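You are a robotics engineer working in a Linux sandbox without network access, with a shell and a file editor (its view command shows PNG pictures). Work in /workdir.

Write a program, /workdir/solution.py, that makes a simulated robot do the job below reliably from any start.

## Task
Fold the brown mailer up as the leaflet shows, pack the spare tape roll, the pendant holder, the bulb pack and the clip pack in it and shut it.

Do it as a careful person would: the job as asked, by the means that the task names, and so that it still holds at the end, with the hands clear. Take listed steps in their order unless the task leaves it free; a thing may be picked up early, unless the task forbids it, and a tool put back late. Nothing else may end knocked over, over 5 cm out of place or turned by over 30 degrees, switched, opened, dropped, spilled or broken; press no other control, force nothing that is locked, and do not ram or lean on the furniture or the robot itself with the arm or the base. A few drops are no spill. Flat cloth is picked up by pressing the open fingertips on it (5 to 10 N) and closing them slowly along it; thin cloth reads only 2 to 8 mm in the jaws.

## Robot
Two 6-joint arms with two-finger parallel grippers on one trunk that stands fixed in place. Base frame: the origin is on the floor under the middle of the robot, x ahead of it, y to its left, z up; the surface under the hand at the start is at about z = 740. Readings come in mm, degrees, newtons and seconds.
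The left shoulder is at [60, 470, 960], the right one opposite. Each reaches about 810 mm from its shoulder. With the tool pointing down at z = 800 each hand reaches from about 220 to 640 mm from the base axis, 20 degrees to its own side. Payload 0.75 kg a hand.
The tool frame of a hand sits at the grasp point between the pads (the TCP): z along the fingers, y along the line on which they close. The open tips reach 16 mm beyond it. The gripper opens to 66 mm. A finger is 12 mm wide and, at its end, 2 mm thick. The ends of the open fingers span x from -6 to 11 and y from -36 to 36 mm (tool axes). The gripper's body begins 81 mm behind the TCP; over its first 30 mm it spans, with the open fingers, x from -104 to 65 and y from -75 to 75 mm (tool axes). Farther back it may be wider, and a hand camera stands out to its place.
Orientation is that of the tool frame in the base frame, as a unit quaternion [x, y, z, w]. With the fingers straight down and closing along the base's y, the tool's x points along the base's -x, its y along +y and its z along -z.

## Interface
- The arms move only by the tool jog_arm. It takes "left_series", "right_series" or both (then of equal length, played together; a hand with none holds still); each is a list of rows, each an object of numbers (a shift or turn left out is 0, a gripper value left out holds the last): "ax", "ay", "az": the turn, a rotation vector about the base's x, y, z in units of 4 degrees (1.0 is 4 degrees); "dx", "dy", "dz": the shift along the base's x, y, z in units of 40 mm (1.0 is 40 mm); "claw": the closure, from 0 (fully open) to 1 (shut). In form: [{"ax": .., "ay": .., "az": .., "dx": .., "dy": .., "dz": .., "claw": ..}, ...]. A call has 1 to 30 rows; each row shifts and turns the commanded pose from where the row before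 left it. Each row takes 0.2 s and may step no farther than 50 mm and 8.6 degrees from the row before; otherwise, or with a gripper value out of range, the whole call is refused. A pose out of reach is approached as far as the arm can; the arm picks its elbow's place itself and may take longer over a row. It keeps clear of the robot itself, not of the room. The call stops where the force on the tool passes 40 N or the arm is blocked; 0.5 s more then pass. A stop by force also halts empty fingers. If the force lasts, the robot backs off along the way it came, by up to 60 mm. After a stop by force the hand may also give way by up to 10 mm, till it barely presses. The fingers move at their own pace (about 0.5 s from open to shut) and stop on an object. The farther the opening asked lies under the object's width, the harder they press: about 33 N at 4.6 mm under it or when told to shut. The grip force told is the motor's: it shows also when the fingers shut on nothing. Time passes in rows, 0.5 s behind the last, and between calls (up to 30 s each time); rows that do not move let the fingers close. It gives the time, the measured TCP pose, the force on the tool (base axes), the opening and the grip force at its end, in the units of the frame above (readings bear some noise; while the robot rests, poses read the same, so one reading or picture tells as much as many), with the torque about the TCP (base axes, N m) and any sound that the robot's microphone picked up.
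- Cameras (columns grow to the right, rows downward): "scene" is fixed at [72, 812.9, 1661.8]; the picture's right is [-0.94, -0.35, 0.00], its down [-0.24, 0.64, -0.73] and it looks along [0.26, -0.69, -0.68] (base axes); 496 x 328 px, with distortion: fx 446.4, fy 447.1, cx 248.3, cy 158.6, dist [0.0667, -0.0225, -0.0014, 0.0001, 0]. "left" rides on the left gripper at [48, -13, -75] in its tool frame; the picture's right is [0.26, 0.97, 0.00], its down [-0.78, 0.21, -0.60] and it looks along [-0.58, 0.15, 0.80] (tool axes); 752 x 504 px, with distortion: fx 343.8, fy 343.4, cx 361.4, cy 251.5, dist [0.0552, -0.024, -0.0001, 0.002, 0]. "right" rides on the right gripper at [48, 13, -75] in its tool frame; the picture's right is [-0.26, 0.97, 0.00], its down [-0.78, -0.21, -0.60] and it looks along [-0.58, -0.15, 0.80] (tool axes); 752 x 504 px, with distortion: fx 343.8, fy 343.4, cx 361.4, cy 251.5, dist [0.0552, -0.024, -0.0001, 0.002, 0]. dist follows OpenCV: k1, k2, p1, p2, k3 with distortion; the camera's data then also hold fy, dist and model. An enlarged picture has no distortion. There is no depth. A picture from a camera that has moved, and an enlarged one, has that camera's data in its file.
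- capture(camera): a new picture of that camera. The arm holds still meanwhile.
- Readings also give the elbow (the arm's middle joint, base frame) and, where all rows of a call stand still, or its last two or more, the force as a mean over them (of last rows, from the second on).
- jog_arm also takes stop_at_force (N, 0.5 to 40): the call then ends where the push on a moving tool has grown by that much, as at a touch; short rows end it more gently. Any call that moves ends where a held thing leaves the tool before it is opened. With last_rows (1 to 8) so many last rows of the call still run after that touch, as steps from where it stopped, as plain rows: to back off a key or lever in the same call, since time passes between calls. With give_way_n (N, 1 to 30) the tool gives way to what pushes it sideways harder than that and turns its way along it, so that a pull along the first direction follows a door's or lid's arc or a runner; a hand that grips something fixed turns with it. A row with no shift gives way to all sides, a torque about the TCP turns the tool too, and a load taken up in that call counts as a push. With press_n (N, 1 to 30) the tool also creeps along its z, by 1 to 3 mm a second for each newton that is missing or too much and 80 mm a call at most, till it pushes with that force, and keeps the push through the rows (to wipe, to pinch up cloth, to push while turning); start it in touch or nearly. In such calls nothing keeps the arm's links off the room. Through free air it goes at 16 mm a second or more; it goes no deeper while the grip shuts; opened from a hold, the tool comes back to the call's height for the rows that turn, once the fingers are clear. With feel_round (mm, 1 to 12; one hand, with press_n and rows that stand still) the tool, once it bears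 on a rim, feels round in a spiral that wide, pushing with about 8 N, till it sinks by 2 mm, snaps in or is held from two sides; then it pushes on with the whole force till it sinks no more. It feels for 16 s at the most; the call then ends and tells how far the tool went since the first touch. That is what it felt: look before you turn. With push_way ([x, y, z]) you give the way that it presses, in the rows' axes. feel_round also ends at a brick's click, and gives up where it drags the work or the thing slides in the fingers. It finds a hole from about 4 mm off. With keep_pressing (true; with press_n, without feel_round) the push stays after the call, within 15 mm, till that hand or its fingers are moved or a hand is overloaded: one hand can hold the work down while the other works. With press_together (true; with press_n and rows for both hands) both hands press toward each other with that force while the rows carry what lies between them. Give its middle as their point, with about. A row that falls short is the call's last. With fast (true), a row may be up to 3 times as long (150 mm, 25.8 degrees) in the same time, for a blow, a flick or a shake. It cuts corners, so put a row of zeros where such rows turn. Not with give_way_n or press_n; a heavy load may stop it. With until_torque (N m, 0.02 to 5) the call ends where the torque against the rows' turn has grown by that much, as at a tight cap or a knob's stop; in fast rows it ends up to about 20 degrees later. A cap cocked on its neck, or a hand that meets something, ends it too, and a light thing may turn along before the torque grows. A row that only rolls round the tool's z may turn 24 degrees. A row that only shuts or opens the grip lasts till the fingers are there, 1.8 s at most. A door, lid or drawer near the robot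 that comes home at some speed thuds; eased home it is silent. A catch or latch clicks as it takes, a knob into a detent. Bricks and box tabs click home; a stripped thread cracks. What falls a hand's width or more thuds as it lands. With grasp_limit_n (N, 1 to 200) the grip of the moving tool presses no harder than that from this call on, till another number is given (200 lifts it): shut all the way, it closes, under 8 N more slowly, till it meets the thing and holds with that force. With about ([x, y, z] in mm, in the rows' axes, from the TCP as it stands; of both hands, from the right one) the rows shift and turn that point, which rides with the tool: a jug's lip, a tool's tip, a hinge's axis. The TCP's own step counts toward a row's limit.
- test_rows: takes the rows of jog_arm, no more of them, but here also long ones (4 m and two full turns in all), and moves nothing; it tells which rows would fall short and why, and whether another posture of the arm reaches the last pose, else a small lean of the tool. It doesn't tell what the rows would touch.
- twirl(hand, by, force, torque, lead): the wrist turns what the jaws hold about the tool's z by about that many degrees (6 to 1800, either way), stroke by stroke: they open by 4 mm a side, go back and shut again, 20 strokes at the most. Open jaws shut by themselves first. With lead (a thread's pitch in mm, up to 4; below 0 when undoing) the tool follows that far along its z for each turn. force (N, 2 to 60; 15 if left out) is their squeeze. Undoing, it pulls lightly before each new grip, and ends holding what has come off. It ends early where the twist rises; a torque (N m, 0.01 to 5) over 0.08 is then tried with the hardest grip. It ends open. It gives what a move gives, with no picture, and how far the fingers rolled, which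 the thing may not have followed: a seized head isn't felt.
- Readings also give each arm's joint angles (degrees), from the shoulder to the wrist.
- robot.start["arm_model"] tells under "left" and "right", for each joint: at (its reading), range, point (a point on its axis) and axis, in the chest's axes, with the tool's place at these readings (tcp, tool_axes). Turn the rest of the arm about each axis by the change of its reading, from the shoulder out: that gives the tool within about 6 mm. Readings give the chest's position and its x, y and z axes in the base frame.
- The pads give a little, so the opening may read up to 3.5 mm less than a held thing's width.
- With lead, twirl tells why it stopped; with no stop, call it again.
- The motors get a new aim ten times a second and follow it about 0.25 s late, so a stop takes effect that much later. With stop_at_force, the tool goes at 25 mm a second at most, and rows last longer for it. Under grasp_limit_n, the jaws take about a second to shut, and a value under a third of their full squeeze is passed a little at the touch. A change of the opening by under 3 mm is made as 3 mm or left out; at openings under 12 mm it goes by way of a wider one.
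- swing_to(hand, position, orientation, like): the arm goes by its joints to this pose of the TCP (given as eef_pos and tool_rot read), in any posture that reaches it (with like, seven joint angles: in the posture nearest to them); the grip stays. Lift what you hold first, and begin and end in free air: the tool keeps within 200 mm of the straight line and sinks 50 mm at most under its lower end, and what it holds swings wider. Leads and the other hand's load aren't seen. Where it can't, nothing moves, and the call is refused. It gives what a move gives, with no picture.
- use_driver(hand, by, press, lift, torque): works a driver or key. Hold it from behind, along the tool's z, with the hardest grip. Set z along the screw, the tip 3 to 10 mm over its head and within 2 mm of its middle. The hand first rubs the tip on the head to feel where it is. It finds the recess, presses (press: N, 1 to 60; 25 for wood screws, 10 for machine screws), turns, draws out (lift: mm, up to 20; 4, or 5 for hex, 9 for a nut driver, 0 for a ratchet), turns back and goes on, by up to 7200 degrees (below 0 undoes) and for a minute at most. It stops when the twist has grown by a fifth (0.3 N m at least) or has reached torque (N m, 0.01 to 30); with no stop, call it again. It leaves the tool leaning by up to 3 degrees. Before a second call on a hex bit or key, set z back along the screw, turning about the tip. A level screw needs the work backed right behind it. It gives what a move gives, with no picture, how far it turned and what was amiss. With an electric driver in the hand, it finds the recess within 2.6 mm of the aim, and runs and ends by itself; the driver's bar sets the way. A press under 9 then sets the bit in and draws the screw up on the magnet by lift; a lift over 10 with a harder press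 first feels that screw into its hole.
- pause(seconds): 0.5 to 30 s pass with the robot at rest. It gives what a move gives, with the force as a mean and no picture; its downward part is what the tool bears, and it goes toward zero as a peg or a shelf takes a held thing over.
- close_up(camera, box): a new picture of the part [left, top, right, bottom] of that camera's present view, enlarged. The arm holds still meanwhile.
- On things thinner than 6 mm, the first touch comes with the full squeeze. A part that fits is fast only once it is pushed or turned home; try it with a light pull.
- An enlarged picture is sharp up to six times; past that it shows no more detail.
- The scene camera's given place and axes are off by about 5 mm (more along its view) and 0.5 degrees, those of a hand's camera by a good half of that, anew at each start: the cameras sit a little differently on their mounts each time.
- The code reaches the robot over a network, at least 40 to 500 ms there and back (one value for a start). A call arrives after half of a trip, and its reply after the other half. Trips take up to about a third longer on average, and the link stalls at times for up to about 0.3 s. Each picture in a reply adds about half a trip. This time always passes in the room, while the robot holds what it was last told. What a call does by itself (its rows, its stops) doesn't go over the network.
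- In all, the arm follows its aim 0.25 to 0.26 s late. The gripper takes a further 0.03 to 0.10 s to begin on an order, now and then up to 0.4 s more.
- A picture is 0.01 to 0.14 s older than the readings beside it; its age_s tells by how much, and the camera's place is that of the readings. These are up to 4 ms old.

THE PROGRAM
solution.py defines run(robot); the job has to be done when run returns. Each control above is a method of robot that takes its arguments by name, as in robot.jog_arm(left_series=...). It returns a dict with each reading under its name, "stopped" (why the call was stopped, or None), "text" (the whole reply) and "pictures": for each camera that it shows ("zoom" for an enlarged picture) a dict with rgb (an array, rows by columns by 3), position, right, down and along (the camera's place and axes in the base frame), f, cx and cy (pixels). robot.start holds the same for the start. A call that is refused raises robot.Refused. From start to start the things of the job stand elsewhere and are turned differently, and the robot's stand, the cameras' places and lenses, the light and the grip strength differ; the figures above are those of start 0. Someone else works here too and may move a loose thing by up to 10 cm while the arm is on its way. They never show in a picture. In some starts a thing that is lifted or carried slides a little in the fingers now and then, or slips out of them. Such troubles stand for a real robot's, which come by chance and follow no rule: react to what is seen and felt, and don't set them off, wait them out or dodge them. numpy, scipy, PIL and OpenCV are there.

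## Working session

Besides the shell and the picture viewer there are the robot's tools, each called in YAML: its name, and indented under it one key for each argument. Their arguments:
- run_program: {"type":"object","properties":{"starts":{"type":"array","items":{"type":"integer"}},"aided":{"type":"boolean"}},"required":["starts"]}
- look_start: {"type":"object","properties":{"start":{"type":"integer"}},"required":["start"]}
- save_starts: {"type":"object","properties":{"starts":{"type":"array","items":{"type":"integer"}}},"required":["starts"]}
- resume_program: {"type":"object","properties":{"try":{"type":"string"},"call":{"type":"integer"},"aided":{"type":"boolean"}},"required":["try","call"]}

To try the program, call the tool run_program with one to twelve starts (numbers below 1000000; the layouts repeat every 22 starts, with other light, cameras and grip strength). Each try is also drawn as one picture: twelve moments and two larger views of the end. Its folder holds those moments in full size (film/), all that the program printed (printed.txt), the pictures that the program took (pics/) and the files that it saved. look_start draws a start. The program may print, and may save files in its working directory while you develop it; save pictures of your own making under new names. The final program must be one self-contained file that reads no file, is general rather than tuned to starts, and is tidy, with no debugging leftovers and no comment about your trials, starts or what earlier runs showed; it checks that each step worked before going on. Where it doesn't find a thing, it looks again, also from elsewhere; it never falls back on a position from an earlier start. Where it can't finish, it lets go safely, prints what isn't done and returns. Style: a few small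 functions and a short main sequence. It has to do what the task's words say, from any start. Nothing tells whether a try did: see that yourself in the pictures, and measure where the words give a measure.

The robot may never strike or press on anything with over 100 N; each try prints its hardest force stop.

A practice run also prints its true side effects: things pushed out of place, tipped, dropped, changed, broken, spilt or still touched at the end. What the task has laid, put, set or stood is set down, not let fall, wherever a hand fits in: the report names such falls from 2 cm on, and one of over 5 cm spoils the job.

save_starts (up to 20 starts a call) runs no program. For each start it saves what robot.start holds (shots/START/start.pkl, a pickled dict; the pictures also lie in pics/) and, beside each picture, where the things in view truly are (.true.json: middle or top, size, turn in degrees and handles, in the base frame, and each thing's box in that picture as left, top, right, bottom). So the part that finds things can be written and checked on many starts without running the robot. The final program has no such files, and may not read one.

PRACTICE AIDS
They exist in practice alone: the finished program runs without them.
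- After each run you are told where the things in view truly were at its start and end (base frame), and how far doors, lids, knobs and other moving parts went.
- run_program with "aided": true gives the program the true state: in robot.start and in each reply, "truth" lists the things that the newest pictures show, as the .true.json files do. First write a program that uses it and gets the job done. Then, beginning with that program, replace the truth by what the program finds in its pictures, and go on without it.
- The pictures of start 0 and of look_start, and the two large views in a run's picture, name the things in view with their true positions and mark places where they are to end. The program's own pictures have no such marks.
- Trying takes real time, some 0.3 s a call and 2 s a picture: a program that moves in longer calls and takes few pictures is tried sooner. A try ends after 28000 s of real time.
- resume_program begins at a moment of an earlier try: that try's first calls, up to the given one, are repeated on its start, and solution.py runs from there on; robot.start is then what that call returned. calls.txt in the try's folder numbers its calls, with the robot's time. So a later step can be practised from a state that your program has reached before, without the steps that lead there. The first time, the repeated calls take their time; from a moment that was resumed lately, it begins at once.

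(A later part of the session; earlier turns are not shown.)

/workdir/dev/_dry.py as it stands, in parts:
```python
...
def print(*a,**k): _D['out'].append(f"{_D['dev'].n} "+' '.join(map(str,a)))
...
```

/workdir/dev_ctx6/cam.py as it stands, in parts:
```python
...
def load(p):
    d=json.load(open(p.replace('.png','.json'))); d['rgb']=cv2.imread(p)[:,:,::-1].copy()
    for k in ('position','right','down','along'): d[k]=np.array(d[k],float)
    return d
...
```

```bash
cd /workdir; cat dev/model.py dev/mailer.py dev/cal.py dev/track.py
```

```text
TABLE=740.0
def mirror(pts): return [(u,-v) for u,v in pts[::-1]]
def both(pts): return pts+mirror(pts)
def blank_panels():
    """name -> (parent, hinge point, outward direction, outline) in the flat blank's frame"""
    notch=[(-114.5+10.5*np.sin(a),10.5*np.cos(a)) for a in np.linspace(0,np.pi/2,4)[:-1]]
    corner=[(254+22*np.sin(a),56+22*np.cos(a)) for a in np.linspace(0,np.pi/2,5)]
    P={'base':(None,(0,0),(1,0),both([(-56.5,93.4),(56.5,93.4)])),
       'front':('base',(-56.5,0),(-1,0),both(notch[::-1]+[(-114.5,91),(-56.5,91)])+[(-104,0)]),
       'back':('base',(56.5,0),(1,0),both([(56.5,91),(114.5,91)])),
       'lid':('back',(114.5,0),(1,0),both([(114.5,83.3),(225.5,83.3)])),
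       'tuck':('lid',(224.2,0),(1,0),both([(224.2,78)]+corner))}
    ear=[(59.7,90),(59.7,138.5),(63.5,142.3),(97.3,142.3),(111,117.5),(112.7,90)]
    wing=[(117.5,82.1),(119,90),(122.5,98),(128,105.5),(135,113),(148,123),(163,132),(201.5,132),(218.5,82.1)]
    for s,n in ((1,'L'),(-1,'R')):
        side=(lambda p:p) if s>0 else mirror
        P['outer'+n]=('base',(0,93.4*s),(0,s),side([(-56.5,93.4),(-58,101),(-58,152.7),(58,152.7),(58,101),(56.5,93.4)]))
        P['top'+n]=('outer'+n,(0,151.4*s),(0,s),side([(-54,151.4),(-54,158.4),(54,158.4),(54,151.4)]))
        tab=[(17.5,215.4),(19.5,218.4),(37.5,218.4),(39.5,215.4)]
        P['inner'+n]=('top'+n,(0,158.4*s),(0,s),side([(-54,158.4),(-51,215.4)]+[(-u,v) for u,v in tab[::-1]]+tab+[(51,215.4),(54,158.4)]))
        P['bear'+n]=('back',(0,90*s),(0,s),side(ear))
        P['fear'+n]=('front',(0,90*s),(0,s),side([(-u,v) for u,v in ear[::-1]]))
        P['wing'+n]=('lid',(0,82.1*s),(0,s),side(wing))
    return P
PANELS=blank_panels()


class Mailer:
    """Where the mailer lies and how far its creases are bent; v, az and roll are given as for the left arm."""

    def __init__(self, pose, angles=()):
        self.pose, self.angles = np.array(pose, float), {**dict.fromkeys(PANELS, 0.0), **dict(angles)}

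    def moved(self, by, **bent):
        return Mailer(self.pose + by, {**self.angles, **bent})

    def at(self, u, v, z):
        return on_table(self.pose, np.array([[u, v]], float), TABLE + z)[0]

    def way(self, u, v, z=0):
        return rot(Z, self.pose[2]) @ [u, v, z]

    def frames(self, **bent):
        """For each panel, the turn and shift that take its flat (u, v, height over the card's middle) into the room."""
        out = {'base': (rot(Z, self.pose[2]), self.at(0, 0, 1.5))}
        for name, (parent, hinge, way, _) in PANELS.items():
            if parent:
                (R, t), a = out[parent], np.r_[hinge, 0]
                turn = rot(np.cross(np.r_[way, 0], Z), bent.get(name, self.angles[name]))
                out[name] = R @ turn, t + R @ (a - turn @ a)
        return out

    def on(self, panel, u, v, h, **bent):
        R, t = self.frames(**bent)[panel]
        return R @ [u, v, h] + t

    def local(self, p):
        return rot(Z, -self.pose[2]) @ (p - self.at(0, 0, 0))

    def hand(self, arm, u, v, z, az, tilt, roll=0):
        return self.at(u, v * arm.side, z), aim(az * arm.side + self.pose[2], tilt, roll * arm.side)


def flat_outline(step=3):
    """Points on the rim of the flat blank and its slots, with their outward normals."""
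    polys = [np.array(p[3], np.float32) for p in PANELS.values()]
    slots = [np.float32([(a * 18, b * 85), (a * 41.5, b * 85), (a * 41.5, b * 89.5), (a * 18, b * 89.5)])
             for a in (1, -1) for b in (1, -1)]
    out = []
    for k, poly in enumerate(polys + slots):
        solid = k < len(polys)
        sign = np.sign(cv2.contourArea(poly, True)) * (1 if solid else -1)
        for a, b in zip(poly, np.roll(poly, -1, 0)):
            length = np.linalg.norm(b - a)
            if length < 4:
                continue
            normal = sign * np.array([b[1] - a[1], a[0] - b[0]]) / length
            n = int(length / step)
            for p in a + (b - a) * ((np.arange(n) + .5) / n)[:, None]:
                if not solid or all(cv2.pointPolygonTest(q, tuple(map(float, p + normal)), False) < 0 for q in polys):
                    out.append(np.r_[p, normal])
    return np.array(out)


OUTLINE = flat_outline()


def on_table(pose, uv, z=TABLE + 3):
    c, s = np.cos(np.radians(pose[2])), np.sin(np.radians(pose[2]))
    return np.c_[pose[0] + c * uv[:, 0] - s * uv[:, 1], pose[1] + s * uv[:, 0] + c * uv[:, 1], np.full(len(uv), z)]


def card_mask(rgb):
    r, g, b = rgb.astype(np.float32).transpose(2, 0, 1)
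    return ((r - b) / (r + b + 20) > 0.12) & (r > 45) & (r > g)


def shifted(pic, x):
    return pic['p'] + x[:3], rotv(x[3:] / 300) @ pic['R']


def match_outline(pic, pose, radii):
    """Moves the camera till the flat blank's outline lies on the picture's edges; gives the matches."""
    rgb = pic['rgb']
    dark = cv2.morphologyEx((rgb.max(2) < 48).astype(np.uint8), cv2.MORPH_OPEN, np.ones((9, 9)))
    dark = cv2.dilate(dark, np.ones((5, 5))).astype(np.float32)
    red, card = gaussian_filter(rgb[..., 0].astype(np.float32), 0.7), gaussian_filter(card_mask(rgb) * 1.0, 0.7)
    uv, out = OUTLINE[:, :2], OUTLINE[:, 2:]
    W, Wn, Wt = (on_table(pose, uv + d) for d in (0, out * 0.5, out[:, ::-1] * [.5, -.5]))
    x = np.zeros(6)
    for radius in radii:
        cam = shifted(pic, x)
        q = project(pic, W, cam)
        n = (project(pic, Wt, cam) - q)[:, ::-1] * [1, -1]
        n *= (np.sign(((project(pic, Wn, cam) - q) * n).sum(1)) / (np.linalg.norm(n, axis=1) + 1e-9))[:, None]
        ok = (q > 3).all(1) & (q < np.array(rgb.shape[1::-1]) - 4).all(1)
        ok &= (W - cam[0]) @ cam[1][:, 2] > 0.55 * np.linalg.norm(W - cam[0], axis=1)
        s = np.arange(-radius - 1, radius + 1.01, 0.5)
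        S = q[:, None] + s[None, :, None] * n[:, None]
        sample = lambda im: map_coordinates(im, [S[..., 1], S[..., 0]], order=1, mode='nearest')
        profile, s = sample(card if radius > 5 else red), s[2:-2]
        drop = np.where(sample(dark)[:, 2:-2] > 0, 0, profile[:, :-4] - profile[:, 4:])
        i, k = np.arange(len(q)), np.clip(np.argmax(drop * (1 - 0.3 * np.abs(s) / radius), 1), 1, len(s) - 2)
        a, b, c = drop[i, k - 1], drop[i, k], drop[i, k + 1]
        seen = q + (s[k] + 0.25 * np.clip((a - c) / np.minimum(a - 2 * b + c, -1e-6), -1, 1))[:, None] * n
        ok &= b > (0.4 if radius > 5 else 15)
        if ok.sum() < 40:
            return None
        miss = lambda y: ((project(pic, W[ok], shifted(pic, y)) - seen[ok]) * n[ok]).sum(1)
        x = least_squares(lambda y: np.r_[miss(y), y * 0.02], x, loss='cauchy', f_scale=max(0.7, radius / 6)).x
    good = np.abs(miss(x)) < 1.2
    if good.mean() < 0.8 or good.sum() < 100:
        return None
    J = np.column_stack([(miss(x + d * 0.1) - miss(x))[good] / 0.1 for d in np.eye(6)])
    return dict(x=x, cam=shifted(pic, x), cov=np.linalg.inv(J.T @ J / 0.8 + 1e-4 * np.eye(6)))


def fit_arm(arm, views):
    """Joint offsets, base shift, link lengths and camera mount that explain where the hand's camera was found."""
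    spread = np.r_[1.7, 1.5, 1.5, 3, 2, 3, 14, 14, 3, 2, 2, 3, 3, 3, 1.6, 1.6, 1.6]
    weights = [np.linalg.inv(np.linalg.cholesky(m['cov'] + np.diag([.25] * 3 + [.4] * 3))) for _, m in views]

    def miss(x):
        chain, out = Chain(arm.model, arm.chest, x[:11]), [x / spread]
        for (pic, match), w in zip(views, weights):
            p, R = hand_camera(chain, x[11:], pic)
            out.append(w @ np.r_[match['cam'][0] - p, logr(match['cam'][1] @ R.T) * 300])
        return np.concatenate(out)

    fit = least_squares(miss, np.zeros(17), loss='soft_l1', f_scale=2)
    arm.true, arm.mount = Chain(arm.model, arm.chest, fit.x[:11]), fit.x[11:]
    return np.sqrt(np.mean(fit.fun[17:] ** 2))


def calibrate(rig, arm, box):
    """Looks at the flat blank from several postures to learn where this hand truly is; tells whether they agree."""
    views, misfit, s = [], 0, arm.side
    for az, tilt, roll, u, v, back in ((-40, 0, 0, 0, 40, 190), (-90, 35, -70, 0, 60, 170), (-95, 40, -150, 0, 50, 150),
                                       (-20, 35, -120, 20, 30, 170), (-10, 20, 0, -30, 60, 130), (-50, 30, 80, 20, 20, 170),
                                       (-10, 45, 130, 10, 60, 150), (-110, 25, 100, 0, 50, 150), (-90, 20, 0, 0, 90, 120)):
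        R = aim(az * s, tilt, roll * s)
        sight = R @ unit([-0.25, 0, 1])
        p = box.at(0, 0, 3) + [u, v * s, 0] + sight / sight[2] * back
        try:
            rig.swing(arm, p, R)
        except Failed:
            continue
        pic = rig.picture(arm.name)
        match = match_outline(pic, box.pose, (50, 40, 30, 20, 12, 8, 5, 3, 3)[3 * (len(views) > 2):])
        if match:
            views.append((pic, match))
            misfit = fit_arm(arm, views)
    park(rig, arm)
    return len(views) > 4 and misfit < 1.5


def panel_rims(step=5):
    """Points on the panels' rims (panel, u, v, outward normal), and a raster of each panel."""
    rims, rasters = [], np.zeros((len(PANELS), 600, 600), np.uint8)
    for k, (*_, outline) in enumerate(PANELS.values()):
        poly = np.float32(outline)
        cv2.fillPoly(rasters[k], [np.int32((poly[:, ::-1] + 300) * 16)], 1, shift=4)
        for a, b in zip(poly, np.roll(poly, -1, 0)):
            n = int(round(np.linalg.norm(b - a) / step))
            out = np.array([b[1] - a[1], a[0] - b[0]]) * np.sign(cv2.contourArea(poly, True))
            rims += [np.r_[k, a + (b - a) * (i + .5) / n, unit(out)] for i in range(n)]
    return np.array(rims), rasters


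RIMS, RASTERS = panel_rims()


def warmth(rgb):
    """Above 0.12 on card, about 0 on grey and black things, below 0 on the table."""
    r, _, b = rgb.astype(np.float32).transpose(2, 0, 1)
    return (r - b) / (r + b + 20)


def prepare(pic):
    """Adds the filtered pictures that the edges of the card are looked for in."""
    rgb = cv2.GaussianBlur(pic['rgb'].astype(np.float32), (0, 0), 0.8)
    warm = warmth(rgb)
    pic['maps'] = np.dstack([warm, rgb[..., 0] - rgb[..., 2], np.log(rgb[..., 0] + 8)])
    pic['card'] = cv2.resize(np.clip((warm - 0.05) / 0.1, -1, 1) * (np.abs(warm - 0.04) > 0.08), None, fx=.5, fy=.5)
    return pic


def stacked(box):
    return (np.array(part) for part in zip(*box.frames().values()))


def first_hit(R, t, eye, points):
    """The panel that each ray from eye through a point meets first (-1: none), and where (1: at the point)."""
    origin, rays = np.einsum('kj,kji->ki', eye - t, R)[:, None], (points - eye) @ R
    s = -origin[..., 2] / (rays[..., 2] + 1e-9)
    at = np.clip(origin[..., :2] + s[..., None] * rays[..., :2] + 300.5, 0, 599).astype(int)
    s = np.where((RASTERS[np.arange(len(R))[:, None], at[..., 0], at[..., 1]] > 0) & (s > 0), s, 99)
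    return np.where(s.min(0) < 99, s.argmin(0), -1), s.min(0)


def visible_edges(box, pic):
    """The rim points that show as edges: panel, place on it, pixel, normal, and whether the table lies beyond."""
    R, t = stacked(box)
    k = RIMS[:, 0].astype(int)
    place, out, normal = np.c_[RIMS[:, 1:3], 0 * k], np.einsum('nij,nj->ni', R[k, :, :2], RIMS[:, 3:]), R[k, :, 2]
    mid = np.einsum('nij,nj->ni', R[k], place) + t[k]
    across = np.cross(np.cross(normal, out), mid - pic['p'])
    across *= (np.sign((across * out).sum(1)) / np.linalg.norm(across, axis=1))[:, None]
    place[:, 2] = 1.5 * np.sign((across * normal).sum(1))
    rim = mid + normal * place[:, 2:]
    beyond, depth = first_hit(R, t, pic['p'], np.vstack([mid - out, rim + 3 * across]))
    beyond, pixel = beyond[len(k):], project(pic, rim)
    way = (project(pic, rim + np.cross(normal, out)) - pixel)[:, ::-1] * [1, -1]
    length = np.linalg.norm(way, axis=1) * np.linalg.norm(rim - pic['p'], axis=1) / pic['f']
    way *= (np.sign(((project(pic, rim + across) - pixel) * way).sum(1)) / (np.linalg.norm(way, axis=1) + 1e-9))[:, None]
    ok = (depth.reshape(2, -1).min(0) > 0.985) & (length > 0.35)
    ok &= (beyond < 0) | (np.abs((R[beyond, :, 2] * normal).sum(1)) < 0.8)
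    ok &= (pixel > 4).all(1) & (pixel < np.array(pic['rgb'].shape[1::-1]) - 5).all(1)
    ok &= (rim - pic['p']) @ pic['R'][:, 2] > 0.55 * np.linalg.norm(rim - pic['p'], axis=1)
    return k[ok], place[ok], pixel[ok], way[ok], beyond[ok] < 0


def edge_strength(pic, pixel, way, outer, radius):
    """How much like the expected edge the picture looks, at steps of half a pixel along each normal."""
    s = np.arange(-radius - 2, radius + 2.1, 0.5)
    at = np.float32(pixel[:, None] + s[None, :, None] * way[:, None])
    warm, red, light = cv2.remap(pic['maps'], at, None, cv2.INTER_LINEAR, borderMode=cv2.BORDER_REPLICATE).transpose(2, 0, 1)
    slope = red[:, 2:-6] - red[:, 6:-2]
    to_table = np.clip((warm[:, :-8] - warm[:, 8:] - 0.2) / 0.08, 0, 1) * (warm[:, 8:] < -0.04)
    on_card = np.minimum(warm[:, :-8], warm[:, 8:]) > 0.1
    return s[4:-4], np.where(outer[:, None], to_table * slope / (np.abs(slope) + 20),
                             on_card * np.tanh(np.abs(light[:, 2:-6] - light[:, 6:-2]) / 0.35))


def match_edges(box, pic, radius):
    """The visible rim points and the pixels at which the picture shows them."""
    k, place, pixel, way, outer = visible_edges(box, pic)
    if len(k) == 0:
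        return k, place, pixel, way, outer
    s, strength = edge_strength(pic, pixel, way, outer, radius)
    i, j = np.arange(len(k)), np.argmax(strength * (1 - 0.3 * np.abs(s) / radius), 1)
    a, b, c = (strength[i, np.clip(j + d, 0, len(s) - 1)] for d in (-1, 0, 1))
    shift = s[j] + 0.25 * np.clip((a - c) / np.minimum(a - 2 * b + c, -1e-6), -2, 2)
    ok = (b > 0.25) & (outer | (radius < 6))
    return k[ok], place[ok], (pixel + shift[:, None] * way)[ok], way[ok], outer[ok]


def overlap(box, pics):
    """How well the mailer's shadow in the pictures covers card and spares the table, in pixels."""
    total = 0
    polys = [np.c_[PANELS[name][3]] @ R[:, :2].T + t for name, (R, t) in box.frames().items()]
    for pic in pics:
        mask = np.zeros(pic['card'].shape, np.uint8)
        for poly in np.split(project(pic, np.vstack(polys)), np.cumsum([len(p) for p in polys])[:-1]):
            cv2.fillPoly(mask, [np.int32(poly * 8 - 4)], 1, shift=4)
        total += 4 * pic['card'][mask > 0].sum()
    return total


def agreement(box, pics):
    """The overlap, plus a reward for edges that lie where the pictures show some."""
    total = overlap(box, pics)
    for pic in pics:
        _, _, pixel, way, outer = visible_edges(box, pic)
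        if len(outer):
            total += 40 * (edge_strength(pic, pixel, way, outer, 1.5)[1].max(1) - 0.3).sum()
    return total


def find_pose(box, pics, steps=(24, 12, 6, 3)):
    """Shifts and turns the model till it overlaps the card best."""
    best = overlap(box, pics)
    for step in steps:
        for _ in range(8):
            tried = [box.moved(way * step) for way in np.vstack([np.diag([1, 1, .4]), -np.diag([1, 1, .4])])]
            scores = [overlap(other, pics) for other in tried]
            if max(scores) <= best:
                break
            best, box.pose = max(scores), tried[np.argmax(scores)].pose


def refine(box, pics, loose, radii):
    """Fits pose and creases to the edges; gives how many rim points lie on an edge."""
    names = list(PANELS)[1:]
    first = np.r_[box.pose, [box.angles[n] for n in names]]
    spread = np.r_[30, 30, 10, [8 if n in loose else 0.6 if abs(box.angles[n]) < 3 else 1.5 for n in names]]
    x = first.copy()

    def misses(x, matches):
        R, t = stacked(Mailer(x[:3], dict(zip(names, x[3:]))))
        return np.concatenate([((project(pic, np.einsum('nij,nj->ni', R[k], place) + t[k]) - seen) * way).sum(1)
                               for pic, (k, place, seen, way, _) in zip(pics, matches)])

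    for radius in radii:
        matches = [match_edges(box, pic, radius) for pic in pics]
        miss = misses(x, matches)
        J = np.column_stack([(misses(x + d, matches) - miss) * 10 for d in np.eye(len(x)) / 10])
        trust, step = np.concatenate([np.where(m[4], 0.3, 0.1) for m in matches]), np.zeros(len(x))
        for _ in range(5):
            w = trust / (1 + ((miss + J @ step) / max(1, radius / 4)) ** 2)
            prior = spread ** -2. / (1 + ((x + step - first) / spread / 3) ** 2)
            step = -np.linalg.solve(J.T @ (J * w[:, None]) + np.diag(prior), J.T @ (w * miss) + prior * (x - first))
        x += step
        box.pose = x[:3].copy()
        box.angles.update(zip(names, x[3:]))
    return (np.abs(miss + J @ step) < 1.5).sum()


def track(box, pics, **ranges):
    """Updates the model from pictures; the creases named may be anywhere in their ranges."""
    find_pose(box, pics)
    refine(box, pics, (), (8, 5))
    for _ in range(2 if ranges else 0):
        for name, (low, high) in ranges.items():
            angles = np.arange(low, high + 1, 1.5 if name in ('back', 'lid') else 3)
            box.angles[name] = angles[np.argmax([agreement(box.moved(0, **{name: a}), pics) - abs(a - box.angles[name]) for a in angles])]
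        find_pose(box, pics, (6, 3))
        refine(box, pics, ranges, (8, 5, 4))
    return refine(box, pics, ranges, (4, 3, 3))
```

```bash
cd /workdir; cat dev/items.py dev/carry.py dev/devtools.py dev/mk.sh dev/fake.py dev/scan.py dev/ed.py dev/s.sh dev/lg.py dev/ang.py
```

```text
def turned(*rings):
    """Points on a round thing, from (diameter, height) rings."""
    a = np.linspace(0, 2 * np.pi, 32, endpoint=False)
    return np.vstack([np.c_[d / 2 * np.cos(a), d / 2 * np.sin(a), 0 * a + z] for d, z in rings])


def block(length, width, height):
    return np.array([(x * length / 2, y * width / 2, z) for x in (-1, 1) for y in (-1, 1) for z in (0, height)])


SHAPES = {'tape roll': turned((49, 0), (49, 17)), 'pendant holder': turned((38, 0), (38, 4), (31, 23), (12, 32)),
          'bulb pack': block(56, 30, 30), 'clip pack': block(50, 36, 22)}


def item_masks(rgb, name):
    """The pixels of the item's own colour, and these together with the white of a label."""
    r, g, b = cv2.GaussianBlur(rgb.astype(np.float32), (0, 0), 0.7).transpose(2, 0, 1)
    level = np.median(g[g > 1.2 * r]) if (g > 1.2 * r).any() else 110
    own = {'tape roll': (r > 1.25 * g + 4) & (r - g > 2.5 * (g - b)), 'bulb pack': (b > 1.17 * g + 2) & (b > 1.4 * r),
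           'clip pack': (g > 2.2 * b + 4) & (r > 0.95 * g) & (r < 1.45 * g),
           'pendant holder': (g < 0.6 * level) & (g < 1.12 * r + 2) & (r < 1.25 * b + 5)}[name]
    white = (r > 1.15 * level) & (b > 0.8 * r) & ('pack' in name)
    return own, cv2.morphologyEx(np.uint8(own | white), cv2.MORPH_CLOSE, np.ones((5, 5)))


def below(pic, pixel, z):
    """Where the ray through a pixel is at a height over the table."""
    ray = pic['R'] @ [(pixel[0] - pic['cx']) / pic['f'], (pixel[1] - pic['cy']) / pic['f'], 1]
    return pic['p'] + ray * (TABLE + z - pic['p'][2]) / min(ray[2], -1e-3)


def fit_item(pic, name, outline, floor):
    """The pose at which the item's shape fills an outline best, and by how many mm it misses."""
    a = np.linspace(0, 2 * np.pi, 24, endpoint=False)
    ways, shape = np.array([np.cos(a), np.sin(a)]), SHAPES[name]
    extent, p = (outline @ ways).max(0) + 0.5, below(pic, outline.mean(0), floor + shape[:, 2].mean())
    scale = np.linalg.norm(p - pic['p']) / pic['f']

    def miss(pose):
        points = on_table(pose, shape, TABLE + floor) + shape * Z
        return np.r_[((project(pic, points) @ ways).max(0) - extent) * scale, pose[2] * 1e-4]

    fit = min((least_squares(miss, [*p[:2], yaw], loss='soft_l1') for yaw in ((-60, 0, 60) if 'pack' in name else (0,))),
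              key=lambda fit: fit.cost)
    return fit.x, np.sqrt(np.mean(fit.fun ** 2)) - 0.5 * scale


def find_item(pic, name, floor=0):
    """The item's (x, y, turn), or None if the picture does not show the whole of it."""
    own, mask = item_masks(pic['rgb'], name)
    best, least = None, 2.5
    for outline in cv2.findContours(mask, cv2.RETR_EXTERNAL, cv2.CHAIN_APPROX_NONE)[0]:
        (x, y, w, h), outline = cv2.boundingRect(outline), outline[:, 0].astype(float)
        p = below(pic, outline.mean(0), 15)
        size = max(w, h) * np.linalg.norm(p - pic['p']) / pic['f']
        if 25 < size < 130 and 200 < p[0] < 680 and abs(p[1]) < 650 and own[y:y + h, x:x + w].mean() > 0.12:
            pose, miss = fit_item(pic, name, outline, floor)
            patch = pic['rgb'][max(y - 6, 0):y + h + 6, max(x - 6, 0):x + w + 6]
            ground = (patch[..., 1] > 1.1 * patch[..., 0]) | card_mask(patch)
            if miss < least and np.r_[ground[0], ground[-1], ground[:, 0], ground[:, -1]].mean() > 0.5:
                best, least = pose, miss
    return best


def find_blank(pic):
    """The flat blank, as a picture of the whole table shows it."""
    _, labels, stats, centres = cv2.connectedComponentsWithStats(np.uint8(card_mask(pic['rgb'])))
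    spots = [(stat[4], below(pic, centre, 0)) for stat, centre in zip(stats[1:], centres[1:])]
    spots = [p for _, p in sorted(spots, key=lambda spot: -spot[0]) if 200 < p[0] < 620 and abs(p[1]) < 450]
    guesses = [Mailer([*(p - rot(Z, yaw) @ X * 45)[:2], yaw]) for p in spots[:1] for yaw in range(-150, 181, 30)]
    for box in guesses:
        find_pose(box, [prepare(pic)])
    box = max(guesses, key=lambda box: overlap(box, [pic]), default=None)
    if box and refine(box, [pic], (), (5, 4, 3, 3)) > 80:
        return Mailer(box.pose)


LOOKOUTS = ((310, 290, 1050, -8), (430, 270, 1050, -8), (285, 450, 1000, -10), (470, 430, 1000, 0), (380, 110, 1040, -8))
# where each item goes: u, v, lean of the hand, height of the fingertips, width between them
SLOTS = {'tape roll': (23, 32, 28, 6, 49), 'pendant holder': (28, -36, 30, 10, 32),
         'clip pack': (-20, -32, 0, 8, 50), 'bulb pack': (-24, 30, 0, 13, 56)}


def locate(rig, places, names):
    """Searches the table for items with the hands' cameras and notes their places."""
    names = set(names)
    for x, y, z, tilt in LOOKOUTS:
        for arm in rig.arms:
            rig.grip([arm], 66, 200)
            rig.swing(arm, np.array([x, y * arm.side, z]), aim(0, tilt))
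            pic = rig.picture(arm.name)
            park(rig, arm)
            for name in list(names):
                pose = find_item(pic, name)
                if pose is not None:
                    places[name] = pose
                    names.remove(name)
            if not names:
                return
    raise Failed(f'the {" and the ".join(names)} cannot be found')


def take(rig, arm, places, name, hold):
    """Goes to an item, looks again from close by and grips it; hold gives the hand's pose for the item's."""
    rig.grip([arm], 66, 200)
    p, R = hold(places[name])
    rig.swing(arm, p - 95 * R[:, 2], R)
    for _ in range(4):
        rig.move({arm: [(p - 58 * R[:, 2], R)]})
        before, seen = places[name], find_item(rig.picture(arm.name), name)
        if seen is None:
            raise Failed(f'the {name} is not where it was')
        places[name] = seen
        p, R = hold(seen)
        if np.linalg.norm((seen - before)[:2]) < 8:
            break
    rig.move({arm: [(p - 32 * R[:, 2], R)]})
    rig.settle(arm)
    rig.move({arm: [(p, R)]}, speed=60)
    rig.grip([arm], 0, 9)
    carry(rig, arm, name, [(p + 12 * Z, R)])


def carry(rig, arm, name, poses, **pace):
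    rig.move({arm: poses}, **pace)
    if arm.opening < 18:
        raise Failed(f'the {name} is not in the grip')


def distance(point, a, b):
    """From a point to the stretch between a and b."""
    return np.linalg.norm(a + (b - a) * np.clip((point - a) @ (b - a) / ((b - a) @ (b - a) + 1e-6), 0, 1) - point)


def put_aside(rig, places, name, x):
    """Carries an item just above the table to where it is out of the way of the folding."""
    arm = rig.left if places[name][1] > 0 else rig.right
    others, goal = [p[:2] for n, p in places.items() if n != name], np.array([x, 480. * arm.side, 0])
    while any(np.linalg.norm(goal[:2] - p) < 75 for p in others):
        goal[0] += 15

    def hold(pose):
        gap = min((p - pose[:2] for p in others), key=np.linalg.norm, default=[200, 0])
        az = pose[2] if 'pack' in name else np.degrees(np.arctan2(gap[1], gap[0])) * (np.linalg.norm(gap) < 110)
        return np.r_[pose[:2], TABLE + 7], aim((az + 90) % 180 - 90, 0)

    take(rig, arm, places, name, hold)
    p, R = hold(places[name])
    up = Z * (42 if any(distance(q, p[:2], goal[:2]) < 72 for q in others) else 12)
    down = np.r_[goal[:2], TABLE + 7]
    carry(rig, arm, name, [(p + up, R), (down + up, aim(0, 0))])
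    rig.move({arm: [(down - Z, aim(0, 0))]}, speed=40)
    rig.grip([arm], 66, 200)
    lift(rig, arm, to=100)
    places[name] = goal


def pack_item(rig, box, places, name):
    """Takes an item and sets it down in its place in the mailer."""
    arm = rig.left if places[name][1] > 0 else rig.right
    s, (u, v, lean, z, width) = arm.side, SLOTS[name]

    def heading(pose):
        natural = np.degrees(np.arctan2(pose[1] - 470 * s, pose[0] - 60)) + 60 * s
        return natural + s * (((pose[2] + 90 - natural) * s + 45) % 180 - 45) * ('pack' in name)

    over = lambda u, v, h, turn=0: (box.at(u, v, z + h), aim(box.pose[2] + turn, lean, 180))
    take(rig, arm, places, name, lambda pose: (np.r_[pose[:2], TABLE + z], aim(heading(pose), lean, 180)))
    carry(rig, arm, name, [over(u - 10, 330 * s, 14, heading(places[name]) / 2), over(u - 10, 220 * s, 20, 10 * s)])
    carry(rig, arm, name, [over(u - 10, 180 * s, 78), over(u - 10, v, 78), over(u, v, 45)])
    rig.settle(arm)
    carry(rig, arm, name, [over(u, v, 2)], speed=40)
    rig.grip([arm], width + 7, 200)
    rig.move({arm: [over(u, v, 40), over(u - 10, v, 80), over(-40, 200 * s, 110)]})
    del places[name]


# ---------------------------------------------------------------- development only
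import os, traceback, io, sys, pickle, builtins, time
np.set_printoptions(precision=1, suppress=True, linewidth=200)
_L = {'back wall':(56.5,0),'front wall':(-56.5,0),'left outer wall':(0,93.3),'right outer wall':(0,-93.3)}
_N = {'back wall':'back','front wall':'front','lid':'lid','tuck flap':'tuck'}
for _s in ('left','right'):
    for _a,_b in (('outer wall','outer'),('wall top','top'),('inner wall','inner'),('back ear','bear'),('front ear','fear'),('lid wing','wing')):
        _N[f'{_s} {_a}']=_b+_s[0].upper()
_D={'out':[],'dev':None,'depth':0,'places':None,'T':{}}
def print(*a,**k): _D['out'].append(f"{_D['dev'].n} "+' '.join(map(str,a)))
class Dev:
    def __init__(s, robot):
        s.r=robot; s.start=robot.start; s.Refused=robot.Refused; s.n=0; s.truth=robot.start.get('truth',[]); s.log=[]
    def __getattr__(s,k):
        def f(**a):
            out=getattr(s.r,k)(**a); s.n+=1
            if 'truth' in out: s.truth=out['truth']; _D['T'].update({t['name']:t for t in s.truth})
            fr=[f'{f.name}:{f.lineno}' for f in traceback.extract_stack() if f.filename==main.__code__.co_filename and f.name not in('f','call','play','run','main','<lambda>','<listcomp>','<genexpr>','until','observe_')][-4:]
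            rig=_D.get('rig'); tips={a.name:(*a.pose(a.goal),a.push.copy()) for a in rig.arms} if rig else None
            s.log.append((s.n,k,a,dict({x:y for x,y in out.items() if x not in('pictures','text')},where=fr,goal=tips)))
            if out.get('stopped') and 'left the tool' not in out['stopped']: print('  !stopped',fr,out['stopped'][:70])
            if out.get('heard'): print('  !heard',fr[-2:],out['heard'])
            return out
        return f
def tpose(T):
    A=[];B=[];y0=None
    for t in T:
        n=t['name'][13:]
        if 'pivot' in t and n in _L: A.append(_L[n]);B.append(t['pivot'][:2])
        if t['name']=='brown mailer': A.append((0,0));B.append(t['centre'][:2]);y0=t['yaw']+90;c0=t['centre'][:2]
    if y0 is None: return np.zeros(3)
    A=np.array(A,float);B=np.array(B)
    return least_squares(lambda x:np.r_[(on_table(x,A)[:,:2]-B).ravel(),x[2]-y0],[*c0,y0]).x
def ckpt(rig,box):
    r=rig.robot
    pickle.dump((r.n,rig.clicks,box.__dict__,_D['places'],[{k:(v.__dict__ if isinstance(v,Chain) else v) for k,v in a.__dict__.items()} for a in rig.arms]),open(f'ck_{r.n}.pkl','wb'))
def restore(robot,path):
    n,clicks,b,places,arms=pickle.load(open(path,'rb')); rig=Rig.__new__(Rig); rig.robot=robot; rig.clicks=clicks; robot.n=n; rig.arms=[]
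    for s in arms:
        a=Arm.__new__(Arm); a.__dict__.update(s)
        for k in('nominal','true'): c=Chain.__new__(Chain); c.__dict__.update(s[k]); setattr(a,k,c)
        rig.arms.append(a)
    rig.left,rig.right=rig.arms; box=Mailer(b['pose'],b['angles']); _D.update(places=places,rig=rig,box=box); return rig,box,places
_observe,_track,_find_item,_fit_arm,_calibrate,_clear,_run,_init=observe,track,find_item,fit_arm,calibrate,clear_table,run,Rig.__init__
def _init2(s,robot): _init(s,robot); _D['rig']=s
Rig.__init__=_init2
def track(box,pics,**ranges):
    before=(box.pose.copy(),dict(box.angles)); t0=time.time(); n=_track(box,pics,**ranges); T=list(_D['T'].values())
    seen={_N[t['name'][13:]]:t['now'] for t in T if 'now' in t}; tp=tpose(T); _D['box']=box
    pickle.dump(dict(pics=[{k:v for k,v in p.items() if k not in('maps','card')} for p in pics],before=before,pose=tp,angles={**box.angles,**seen},seen=seen,ranges=ranges,est=(box.pose.copy(),dict(box.angles))),open(f"sync_{_D['dev'].n}.pkl",'wb'))
    fr=[f.name for f in traceback.extract_stack() if f.name not in('track','observe','until','<lambda>')][-1]
    show=lambda k,a: f"{k}={a:.0f}"+(f"({seen[k]:.0f})" if k in seen and abs(seen[k]-a)>2.5 else '' if k in seen else '?')
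    print(fr,len(pics),n,np.round(box.pose).astype(int),'e',box.pose-tp if T else '',*[show(k,a) for k,a in box.angles.items() if k in ranges or abs(a-before[1][k])>4 or abs(a-seen.get(k,a))>4.5])
    return n
def observe(rig,box,*arms,**ranges):
    _D['T']={}; _observe(rig,box,*arms,**ranges)
    if not arms: ckpt(rig,box)
def find_item(pic,name,floor=0):
    p=_find_item(pic,name,floor); t=[t for t in _D['dev'].truth if t['name'].endswith(name)]; t=t[0] if t else None
    _D.setdefault('items',[]).append((_D['dev'].n,name,{k:v for k,v in pic.items() if k not in('maps','card')},p,t))
    if p is not None or t: print('item',name,p,'e',np.r_[p[:2]-t['centre'][:2],((p[2]-t['yaw']+90)%180-90)*('pack' in name)] if t and p is not None else t and t['centre'])
    return p
def fit_arm(arm,views): _D['fit']=(len(views),_fit_arm(arm,views)); _D['views'+arm.name]=views; return _D['fit'][1]
def calibrate(rig,arm,box): _D['fit']=None; ok=_calibrate(rig,arm,box); print('cal',arm.name,ok,_D['fit'],arm.true.err); return ok
def clear_table(rig): _D['places']=_clear(rig); return _D['places']
def main(robot): _run(robot)
def run(robot):
    dev=_D['dev']=Dev(robot)
    try: main(dev)
    except Exception: print('CRASH',[f'{f.name}:{f.lineno}' for f in traceback.extract_tb(sys.exc_info()[2])][1:],traceback.format_exc().splitlines()[-1][:150])
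    pickle.dump(dev.log,open('log.pkl','wb')); pickle.dump(_D.get('items',[]),open('items.pkl','wb')); open('dev.txt','w').write('\n'.join(_D['out'])+'\n'); builtins.print(_D['out'][-1][:150])
# sh dev/mk.sh [expN]: dev build (expN defines main(robot)); sh dev/mk.sh final: the program itself
cd /workdir; F="base arm model mailer cal track items steps lid carry main"
cat $(for f in $F; do echo dev/$f.py; done) > dev/_core.py
grep -v '# dev$' dev/_core.py > solution.py; cp dev/_core.py dev/_dry.py
if [ "$1" != final ]; then for o in solution.py dev/_dry.py; do cat dev/devtools.py $(for f in "$@"; do echo dev/$f.py; done) >> $o; done; fi
python3 -c "
import runpy; runpy.run_path('solution.py')"
"""dry run of solution.py: perfect arms, no pictures; reports table/platform/hand clearances"""
import sys, runpy, numpy as np, pickle, traceback
from scipy.spatial import cKDTree
src=open('/workdir/dev/_dry.py').read(); G={'__name__':'sol'}; exec(compile(src,'solution.py','exec'),G)
def hull(op):
    P=[]
    for d in np.arange(10,96,10):
        w=6+22*min(d,70)/70; t=min(1.5+20.5*d/50,25)
        P+=[(x+2.9*(d<30),s*(op/2+t),d) for x in(-w,w) for s in(-1,1)]
    P+=[(x,y,d) for x in(-22,22) for y in np.linspace(-75,75,7) for d in(95,122)]
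    P+=[(x,y,d) for x in(45,65) for y in(-30,0,30) for d in(85,105)]
    P+=[(x,y,d) for x in(-104,-70,-40) for y in(-22,22) for d in(125,165)]
    P+=[(x,y,d) for x in(-30,30) for y in(-30,30) for d in(150,185,216,245)]
    P=np.array(P,float); P[:,2]=16-P[:,2]; return P
def pts(a,q):
    p,R=a.true.fk(q[:6])[:2]; return p+hull(q[6] if len(q)>6 else a.width)@R.T
worst={}
import cv2
def samp(poly):
    poly=np.float32(poly); lo,hi=poly.min(0),poly.max(0)
    P=[(u,v,0) for u in np.linspace(lo[0],hi[0],int((hi[0]-lo[0])/8)+2) for v in np.linspace(lo[1],hi[1],int((hi[1]-lo[1])/8)+2) if cv2.pointPolygonTest(poly,(float(u),float(v)),True)>-.1]
    return np.array(P+[(*q,0) for q in poly])
SAMP={n:samp(p[3]) for n,p in G['PANELS'].items()}
def check(rig,qs):
    P={a:pts(a,qs.get(a,a.q)) for a in rig.arms}
    fr=[f for f in traceback.extract_stack() if f.filename=='solution.py' and f.name not in ('move','swing','play','grip','settle','carry','press','lift')][-1:]; key='/'.join(f'{f.name}:{f.lineno}' for f in fr)
    out={'hands':cKDTree(P[rig.left]).query(P[rig.right])[0].min()-25}
    for a in qs:
        out['table'+a.name[0]]=P[a][:,2].min()-742; out['platform'+a.name[0]]=np.maximum(188-P[a][:,0],-1e9).__neg__().clip(None,1e9).__array__()[P[a][:,2]<843].min() if (P[a][:,2]<843).any() else 99
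    box=BOX
    if box is not None:
        F=box.frames()
        for a in qs:
            p,R=a.true.fk(qs[a][:6])[:2]; op=qs[a][6]/2 if len(qs[a])>6 else a.width/2
            for n,S in SAMP.items():
                T=((S@F[n][0].T+F[n][1])-p)@R; T[:,2]=16-T[:,2]; T[:,1]=abs(T[:,1])
                for part,lo,hi in (('rail',(-22,-1e3,95),(22,75,122)),('cam',(20,-1e3,82),(65,30,108)),('dummy',(-104,-1e3,125),(-20,22,165)),('body',(-30,-1e3,122),(30,30,245)),('finger',(-24,op,50),(24,op+24,95))):
                    d=np.maximum(np.array(lo)-T,T-np.array(hi)).max(1).min()-4
                    if d<0: out[a.name[0]+part+'-'+n]=d
    for k,v in out.items():
        if v<0: worst[(key,k)]=min(worst.get((key,k),0),round(v))
Rig=G['Rig']
def play(rig,cmds,**o):
    n=max(len(c) for c in cmds.values()); rig.robot.n+=1; rig.robot.rows+=n
    for k in range(n):
        check(rig,{a:c[min(k,len(c)-1)] for a,c in cmds.items()})
    for a,c in cmds.items(): a.cmd=c[-1]; a.q=a.goal.copy(); a.opening=a.width or 30.
def swing(rig,arm,p,R,flip=False):
    q=arm.solve(p,R,arm.nominal.posture(p-R@G['TIP'],R,flip)); rig.robot.n+=1
    if '-q' in sys.argv: print('swing',arm.name,np.round(q))
    arm.q=arm.goal=q; arm.cmd=np.r_[q,arm.width]; check(rig,{arm:q})
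def commands(a,path,relax):
    a.goal=path[-1][:6]; a.push=path[-1][6:9]; a.width=path[-1][9]; return [np.r_[p[:6],p[9]] for p in path]
G['Arm'].commands=commands
Rig.clicks=property(lambda s:2*s.robot.n,lambda s,v:None); Rig.call=lambda *a,**k:{'stopped':None}; Rig.play=play; Rig.swing=swing; Rig.picture=lambda *a,**k:None
BOX=G['Mailer']([342,-2,11.]); G['print']=print
def observe(rig,box,*arms,**r):
    for a in arms or rig.arms: G['watch'](rig,a)
    G['park'](rig,*(arms or rig.arms))
G['observe']=observe; G['prepare']=lambda p:p; G['find_blank']=lambda p:BOX; G['calibrate']=lambda *a:True; G['ckpt']=lambda *a:None
IT={'tape roll':[300,250,0.],'pendant holder':[480,215,0.],'bulb pack':[312,-340,20.],'clip pack':[409,-285,-40.]}
G['find_item']=lambda pic,n,floor=0:np.array((G['_D']['places'] or IT).get(n,IT[n]))
_pinch=G['pinch_up']
def pinch(rig,box,arm,u,v,az,turn):
    _pinch(rig,box,arm,u,v,az,turn); box.angles[('inner' if v>200 else 'bear' if u>0 else 'fear')+'RL'[arm.side>0]]=.575*(turn-13)
G['pinch_up']=pinch
_ears=G['fold_ears']
def ears(rig,box,a,b): _ears(rig,box,a,b); box.angles.update(back=84 if a.side<0 else 90,front=84 if a.side<0 else 90)
G['fold_ears']=ears
_stand=G['stand_wall']
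def stand(rig,box,a,w): _stand(rig,box,a,w); box.angles[w]=90
G['stand_wall']=stand
_restore=G['restore']
def restore(*a):
    global BOX
    out=_restore(*a); BOX=out[1]; return out
G['restore']=restore
class Rb:
    n=0;rows=0;start=pickle.load(open('/workdir/shots/13/start.pkl','rb')); truth=[]
    class Refused(Exception): pass
    def pause(s,**k): return {}
rb=Rb()
try: G['main'](rb)
except Exception: print([f'{f.name}:{f.lineno}' for f in traceback.extract_tb(sys.exc_info()[2])][1:],traceback.format_exc().splitlines()[-1])
print('dry ok, rows',rb.rows); by={}
for (k,w),v in worst.items(): by.setdefault(k,[]).append(f'{w}{v}')
for k,v in by.items(): print(' ',k,*v)
"""reach/platform margins of each step over mailer poses"""
import sys; src=open('/workdir/dev/fake.py').read().split('rb=Rb()')[0]; names=sys.argv[1:]; exec(src)
M=[99]
def check(rig,qs):
    for a,q in qs.items():
        P=pts(a,q); M[0]=min(M[0],np.maximum(P[:,0]-188,P[:,2]-843).min())
        lim=np.minimum(q[:6]-a.true.range[:,0],a.true.range[:,1]-q[:6]); k=lim.argmin()
        if lim[k]<J[0]: J[:]=lim[k],k
        W[0]=max(W[0],np.linalg.norm(a.nominal.fk(q[:6])[2][4]-a.nominal.points[1]))
rig=Rig(Rb()); L,R=rig.arms; g=type('g',(),G); rig.robot.rows=0
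side={k+s:89 for k in('outer','top','inner','bear','fear') for s in'LR'}; up=dict(back=90,front=90)
def wall(b,w): g.pin(rig,b,R,*((-5,20,-85,35,0) if w=='back' else (0,35,0,10,180))); g.turn_wall(rig,b,L,R,w,g.scoop_wall(rig,b,L,w)); g.crease_wall(rig,b,L,R,w)
def pk(b,n): g.pack_item(rig,b,{n:np.array(IT[n])},n)
S={'drag':((350,-50,0),{},lambda b:[g.drag(rig,G['Mailer'](b.pose+d),np.array([344,12,1.])) for d in([-25,-80,-32],[-25,80,22],[30,-80,22],[30,80,-32],[-25,80,-32],[-25,-80,22])]),'pinchI':((344,12,1),{},lambda b:[_pinch(rig,b,a,-8,215.4,180,36) for a in(L,R)]),'pinchB':((344,12,1),{},lambda b:_pinch(rig,b,L,80,142.3,0,25)),'back':((344,12,1),{},lambda b:wall(b,'back')),
'pinchF':((386,0,-1),{},lambda b:_pinch(rig,b,L,-80,142.3,0,25)),'front':((386,0,-1),{},lambda b:wall(b,'front')),
'ears':((388,0,0),up,lambda b:[(g.pin(rig,b,o,-5,25,0,12,180),g.fold_ear(rig,b,a,'back',156),g.fold_ear(rig,b,a,'front',152),g.unpin(rig,b,o)) for a,o in((L,R),(R,L))]),
'stand':((388,0,0),up,lambda b:[_stand(rig,b,L,w) for w in('back','front')]),
'side':((388,0,0),up,lambda b:[(g.pin(rig,b,R,-1,25,-62,29,-140,14,0),g.scoop_side(rig,b,a),g.roll_side(rig,b,a),g.latch_side(rig,b,a),g.press_side(rig,b,a),g.hold_side(rig,b,a)) for a in(L,R)]),
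'hold':((379,-2,2),{**up,**side},lambda b:[g.hold_side(rig,b,a,38) for a in(L,R)]),
'pack':((379,-2,2),{**up,**side},lambda b:[pk(b,n) for n in IT]),'tuck':((379,-2,2),{**up,**side},lambda b:g.fold_tuck(rig,b,R)),
'wing':((379,-2,2),{**up,**side},lambda b:[g.fold_wing(rig,b,a) for a in(L,R)]),'shut':((379,-2,2),{**up,**side,'tuck':59},lambda b:(g.pin_side(rig,b,L),g.shut_lid(rig,b,R)))}
IT.update({'tape roll':[370,480,0.],'pendant holder':[485,480,0.],'bulb pack':[370,-480,0.],'clip pack':[485,-480,0.]})
D=[(0,0,0),(-8,-12,-4),(-8,12,4),(8,-12,-4),(8,12,4),(8,-12,4),(8,12,-4),(-8,-12,4),(-8,12,-4)]; print(' '*7,*[f'{str(d):16}' for d in D])
for n in names or S:
    x,A,f=S[n]; out=[]
    for d in D:
        M[0]=99; J=[99,0]; W=[0]; g.park(rig,L,R); b=G['Mailer'](np.add(x,d),A)
        try: f(b); out.append(f'p{M[0]:.0f} j{J[1]}:{J[0]:.0f} w{W[0]:.0f}')
        except G['Failed'] as e: out.append('X'+str(e)[4]+str(e)[-15:].replace('.',''))
    print(f'{n:7}',*[f'{o:16}' for o in out])
def sub(f,a,b):
    s=open(f'/workdir/dev/{f}.py').read(); assert a in s,(f,a); open(f'/workdir/dev/{f}.py','w').write(s.replace(a,b))
def swap(f,name,new):
    import re
    s=open(f'/workdir/dev/{f}.py').read(); s,n=re.subn(r'^def %s\(.*?(?=\n\n\n\S|\n?\Z)'%name,lambda m:new.strip('\n'),s,flags=re.S|re.M,count=1); assert n,(f,name); open(f'/workdir/dev/{f}.py','w').write(s)
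# sh dev/s.sh RUN START [from [to]]: condensed dev log
cd /workdir; awk -v a=${3:-0} -v b=${4:-99999} '$1>=a && $1<=b' runs/$1_start$2/dev.txt | grep -v "None e" | sed -e 's/the commanded pose is now.*//; s/(the readings are from.*//; s/np.float64//; s/ \(top\|inner\|bear\|fear\)[LR]=\([7-9][0-9]\|10[0-9]\)([89][0-9])//g; s/  */ /g' | cut -c1-170
"""lg.py RUN START a b hand [angles...]: calls with true angles, fingertip lag"""
import sys; sys.path.insert(0,'/workdir/dev')
from vt import *
exec(open('/workdir/dev/devtools.py').read().split("_D={")[0])
run=f'/workdir/runs/{sys.argv[1]}_start{sys.argv[2]}'; a,b=int(sys.argv[3]),int(sys.argv[4]); h={'l':'left','r':'right'}[sys.argv[5][0]]; names=sys.argv[6:]
ck=sorted(glob.glob(run+'/ck_*.pkl'),key=os.path.getmtime)[-1]; A=pickle.load(open(ck,'rb'))[4][h=='right']; ch=Chain.__new__(Chain); ch.__dict__.update(A['true'])
i=lambda v:str(np.round(v).astype(int).tolist()).replace(' ','')
for n,k,arg,o in pickle.load(open(run+'/log.pkl','rb')):
    if a<=n<=b and h+'_opening' in o and (h+'_series' in arg or arg.get('hand')==h or k=='pause'):
        p,R=ch.fk(np.array(o[h+'_joint angles'])[JOINTS])[:2]; p=p+R@TIP; T=o.get('truth',[]); ang={_N[t['name'][13:]]:t['now'] for t in T if 'now' in t}; m=[t for t in T if t['name']=='brown mailer']
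        w=[x for x in o['where'] if x.split(':')[0] not in('move','swing','command','grip','settle','carry')]
        print(n,w[-1] if w else '',k[:3],len(arg.get(h+'_series',[])),i(p-[0,0,740]),'lag',i(p-o['goal'][h][0]),'op',o[h+'_opening'],'F',i(o[h+'_force']),f"M{i(m[0]['centre'][:2])}{m[0]['yaw']+90:.0f}t{m[0]['tilt']}" if m else '',*[f'{x}={ang[x]:.0f}' for x in names if x in ang],(o['stopped'] or '')[11:60])
"""ang.py RUN START a b names...: calls at which these true angles changed"""
import sys,pickle,numpy as np
exec(open('/workdir/dev/devtools.py').read().split("_D={")[0])
run=f'/workdir/runs/{sys.argv[1]}_start{sys.argv[2]}'; a,b=int(sys.argv[3]),int(sys.argv[4]); names=sys.argv[5:]; last={}
for n,k,arg,o in pickle.load(open(run+'/log.pkl','rb')):
    ang={_N[t['name'][13:]]:t['now'] for t in o.get('truth',[]) if 'now' in t}
    if a<=n<=b and any(x in ang and abs(ang[x]-last.get(x,-99))>1.5 for x in names):
        last.update({x:ang[x] for x in names if x in ang}); w=[x for x in o['where'] if x.split(':')[0] not in('move','swing','command','grip','settle','carry')]
        print(n,w[-1] if w else '',*[f'{x}={ang[x]:.0f}' for x in names if x in ang],end=' | ')
print()
```

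```bash
cd /workdir; sh dev/s.sh 066 6 300 900 | grep -v " item " | sed 's/e \[[^]]*\]//' | head -50; python3 - <<'E'
import pickle
L=pickle.load(open('/workdir/runs/066_start1/log.pkl','rb'))
for n,k,a,o in L:
    if o.get('stopped'): print(n,k,o['where'][-2:],o['stopped'][:400])
E
```

```text
308 lift_flap 2 565 [379 1 2]  innerL=6(12) fearL=10 innerR=-0(9)
340 turn 1 329 [374 3 -1]  front=75 innerL=7(12) fearL=-8 topR=1(-4) fearR=-2
372 fold_wall 2 736 [379 1 -3]  front=96 fearL=-42 innerR=0(9) fearR=-42
425 fold_ears 2 713 [380 -7 -5]  front=87 back=82 bearL=77 fearL=83 wingL=1(31) innerR=1(9)
478 fold_ears 2 753 [384 0 -3]  front=79 back=81 wingL=2(31) innerR=1(9) bearR=81
506 square_walls 2 604 [384 0 -3]  front=87(90) back=90 wingL=2(23) innerR=0(9)
530 square_walls 2 632 [384 -1 -3]  front=85(92) back=90 wingL=2(23) innerR=0(9)
551 fold 1 302 [384 -1 -3]  back=75 outerL=32? topL=-2 innerL=16(13)
586 folding the left side: the tabs did not click
601 fold_side 2 697 [385 2 -3]  front=86(89) back=82 outerL=48(52) topL=27(33) innerL=81(72) wingL=2(38) innerR=0(9)
620 !stopped ['fold_side:1445', 'fold:1438', 'latch_side:1016', 'move:276'] stopped in row 3 (left hand): the force on the tool passed its limit a
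620 folding the left side: a move was stopped: stopped in row 3 (left hand): the force on the tool passed its limit at 48 N 
634 fold_side 2 631 [386 0 -3]  front=87 back=89 outerL=57 topL=34(39) innerL=82(76) wingL=3(38) innerR=0(9)
675 folding the left side: the tabs did not click
690 fold_side 2 639 [389 -3 -5]  front=88 back=86 outerL=53 topL=23(35) innerL=87(74) wingL=3(37) innerR=0(9)
709 !stopped ['fold_side:1445', 'fold:1438', 'latch_side:1016', 'move:276'] stopped in row 5 (left hand): the force on the tool passed its limit a
709 folding the left side: a move was stopped: stopped in row 5 (left hand): the force on the tool passed its limit at 47 N 
723 fold_side 2 650 [389 -4 -3]  front=88 back=89 outerL=49(52) topL=21(56) innerL=100(62) wingL=3(37) innerR=0(9)
723 Not done: folding the left side.
568 jog_arm ['roll_side:1005', 'move:276'] stopped in row 5 (left hand): the held thing left the tool; the commanded pose is now the measured one
597 jog_arm ['latch_side:1013', 'move:276'] stopped in row 2 (left hand): the force on the tool passed its limit at 50 N (the readings are from after the stop); the commanded pose is now the measured one
628 jog_arm ['latch_side:1013', 'move:276'] stopped in row 4 (left hand): the held thing left the tool; the commanded pose is now the measured one
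696 jog_arm ['latch_side:1013', 'move:276'] stopped in row 4 (right hand): the held thing left the tool; the commanded pose is now the measured one
```

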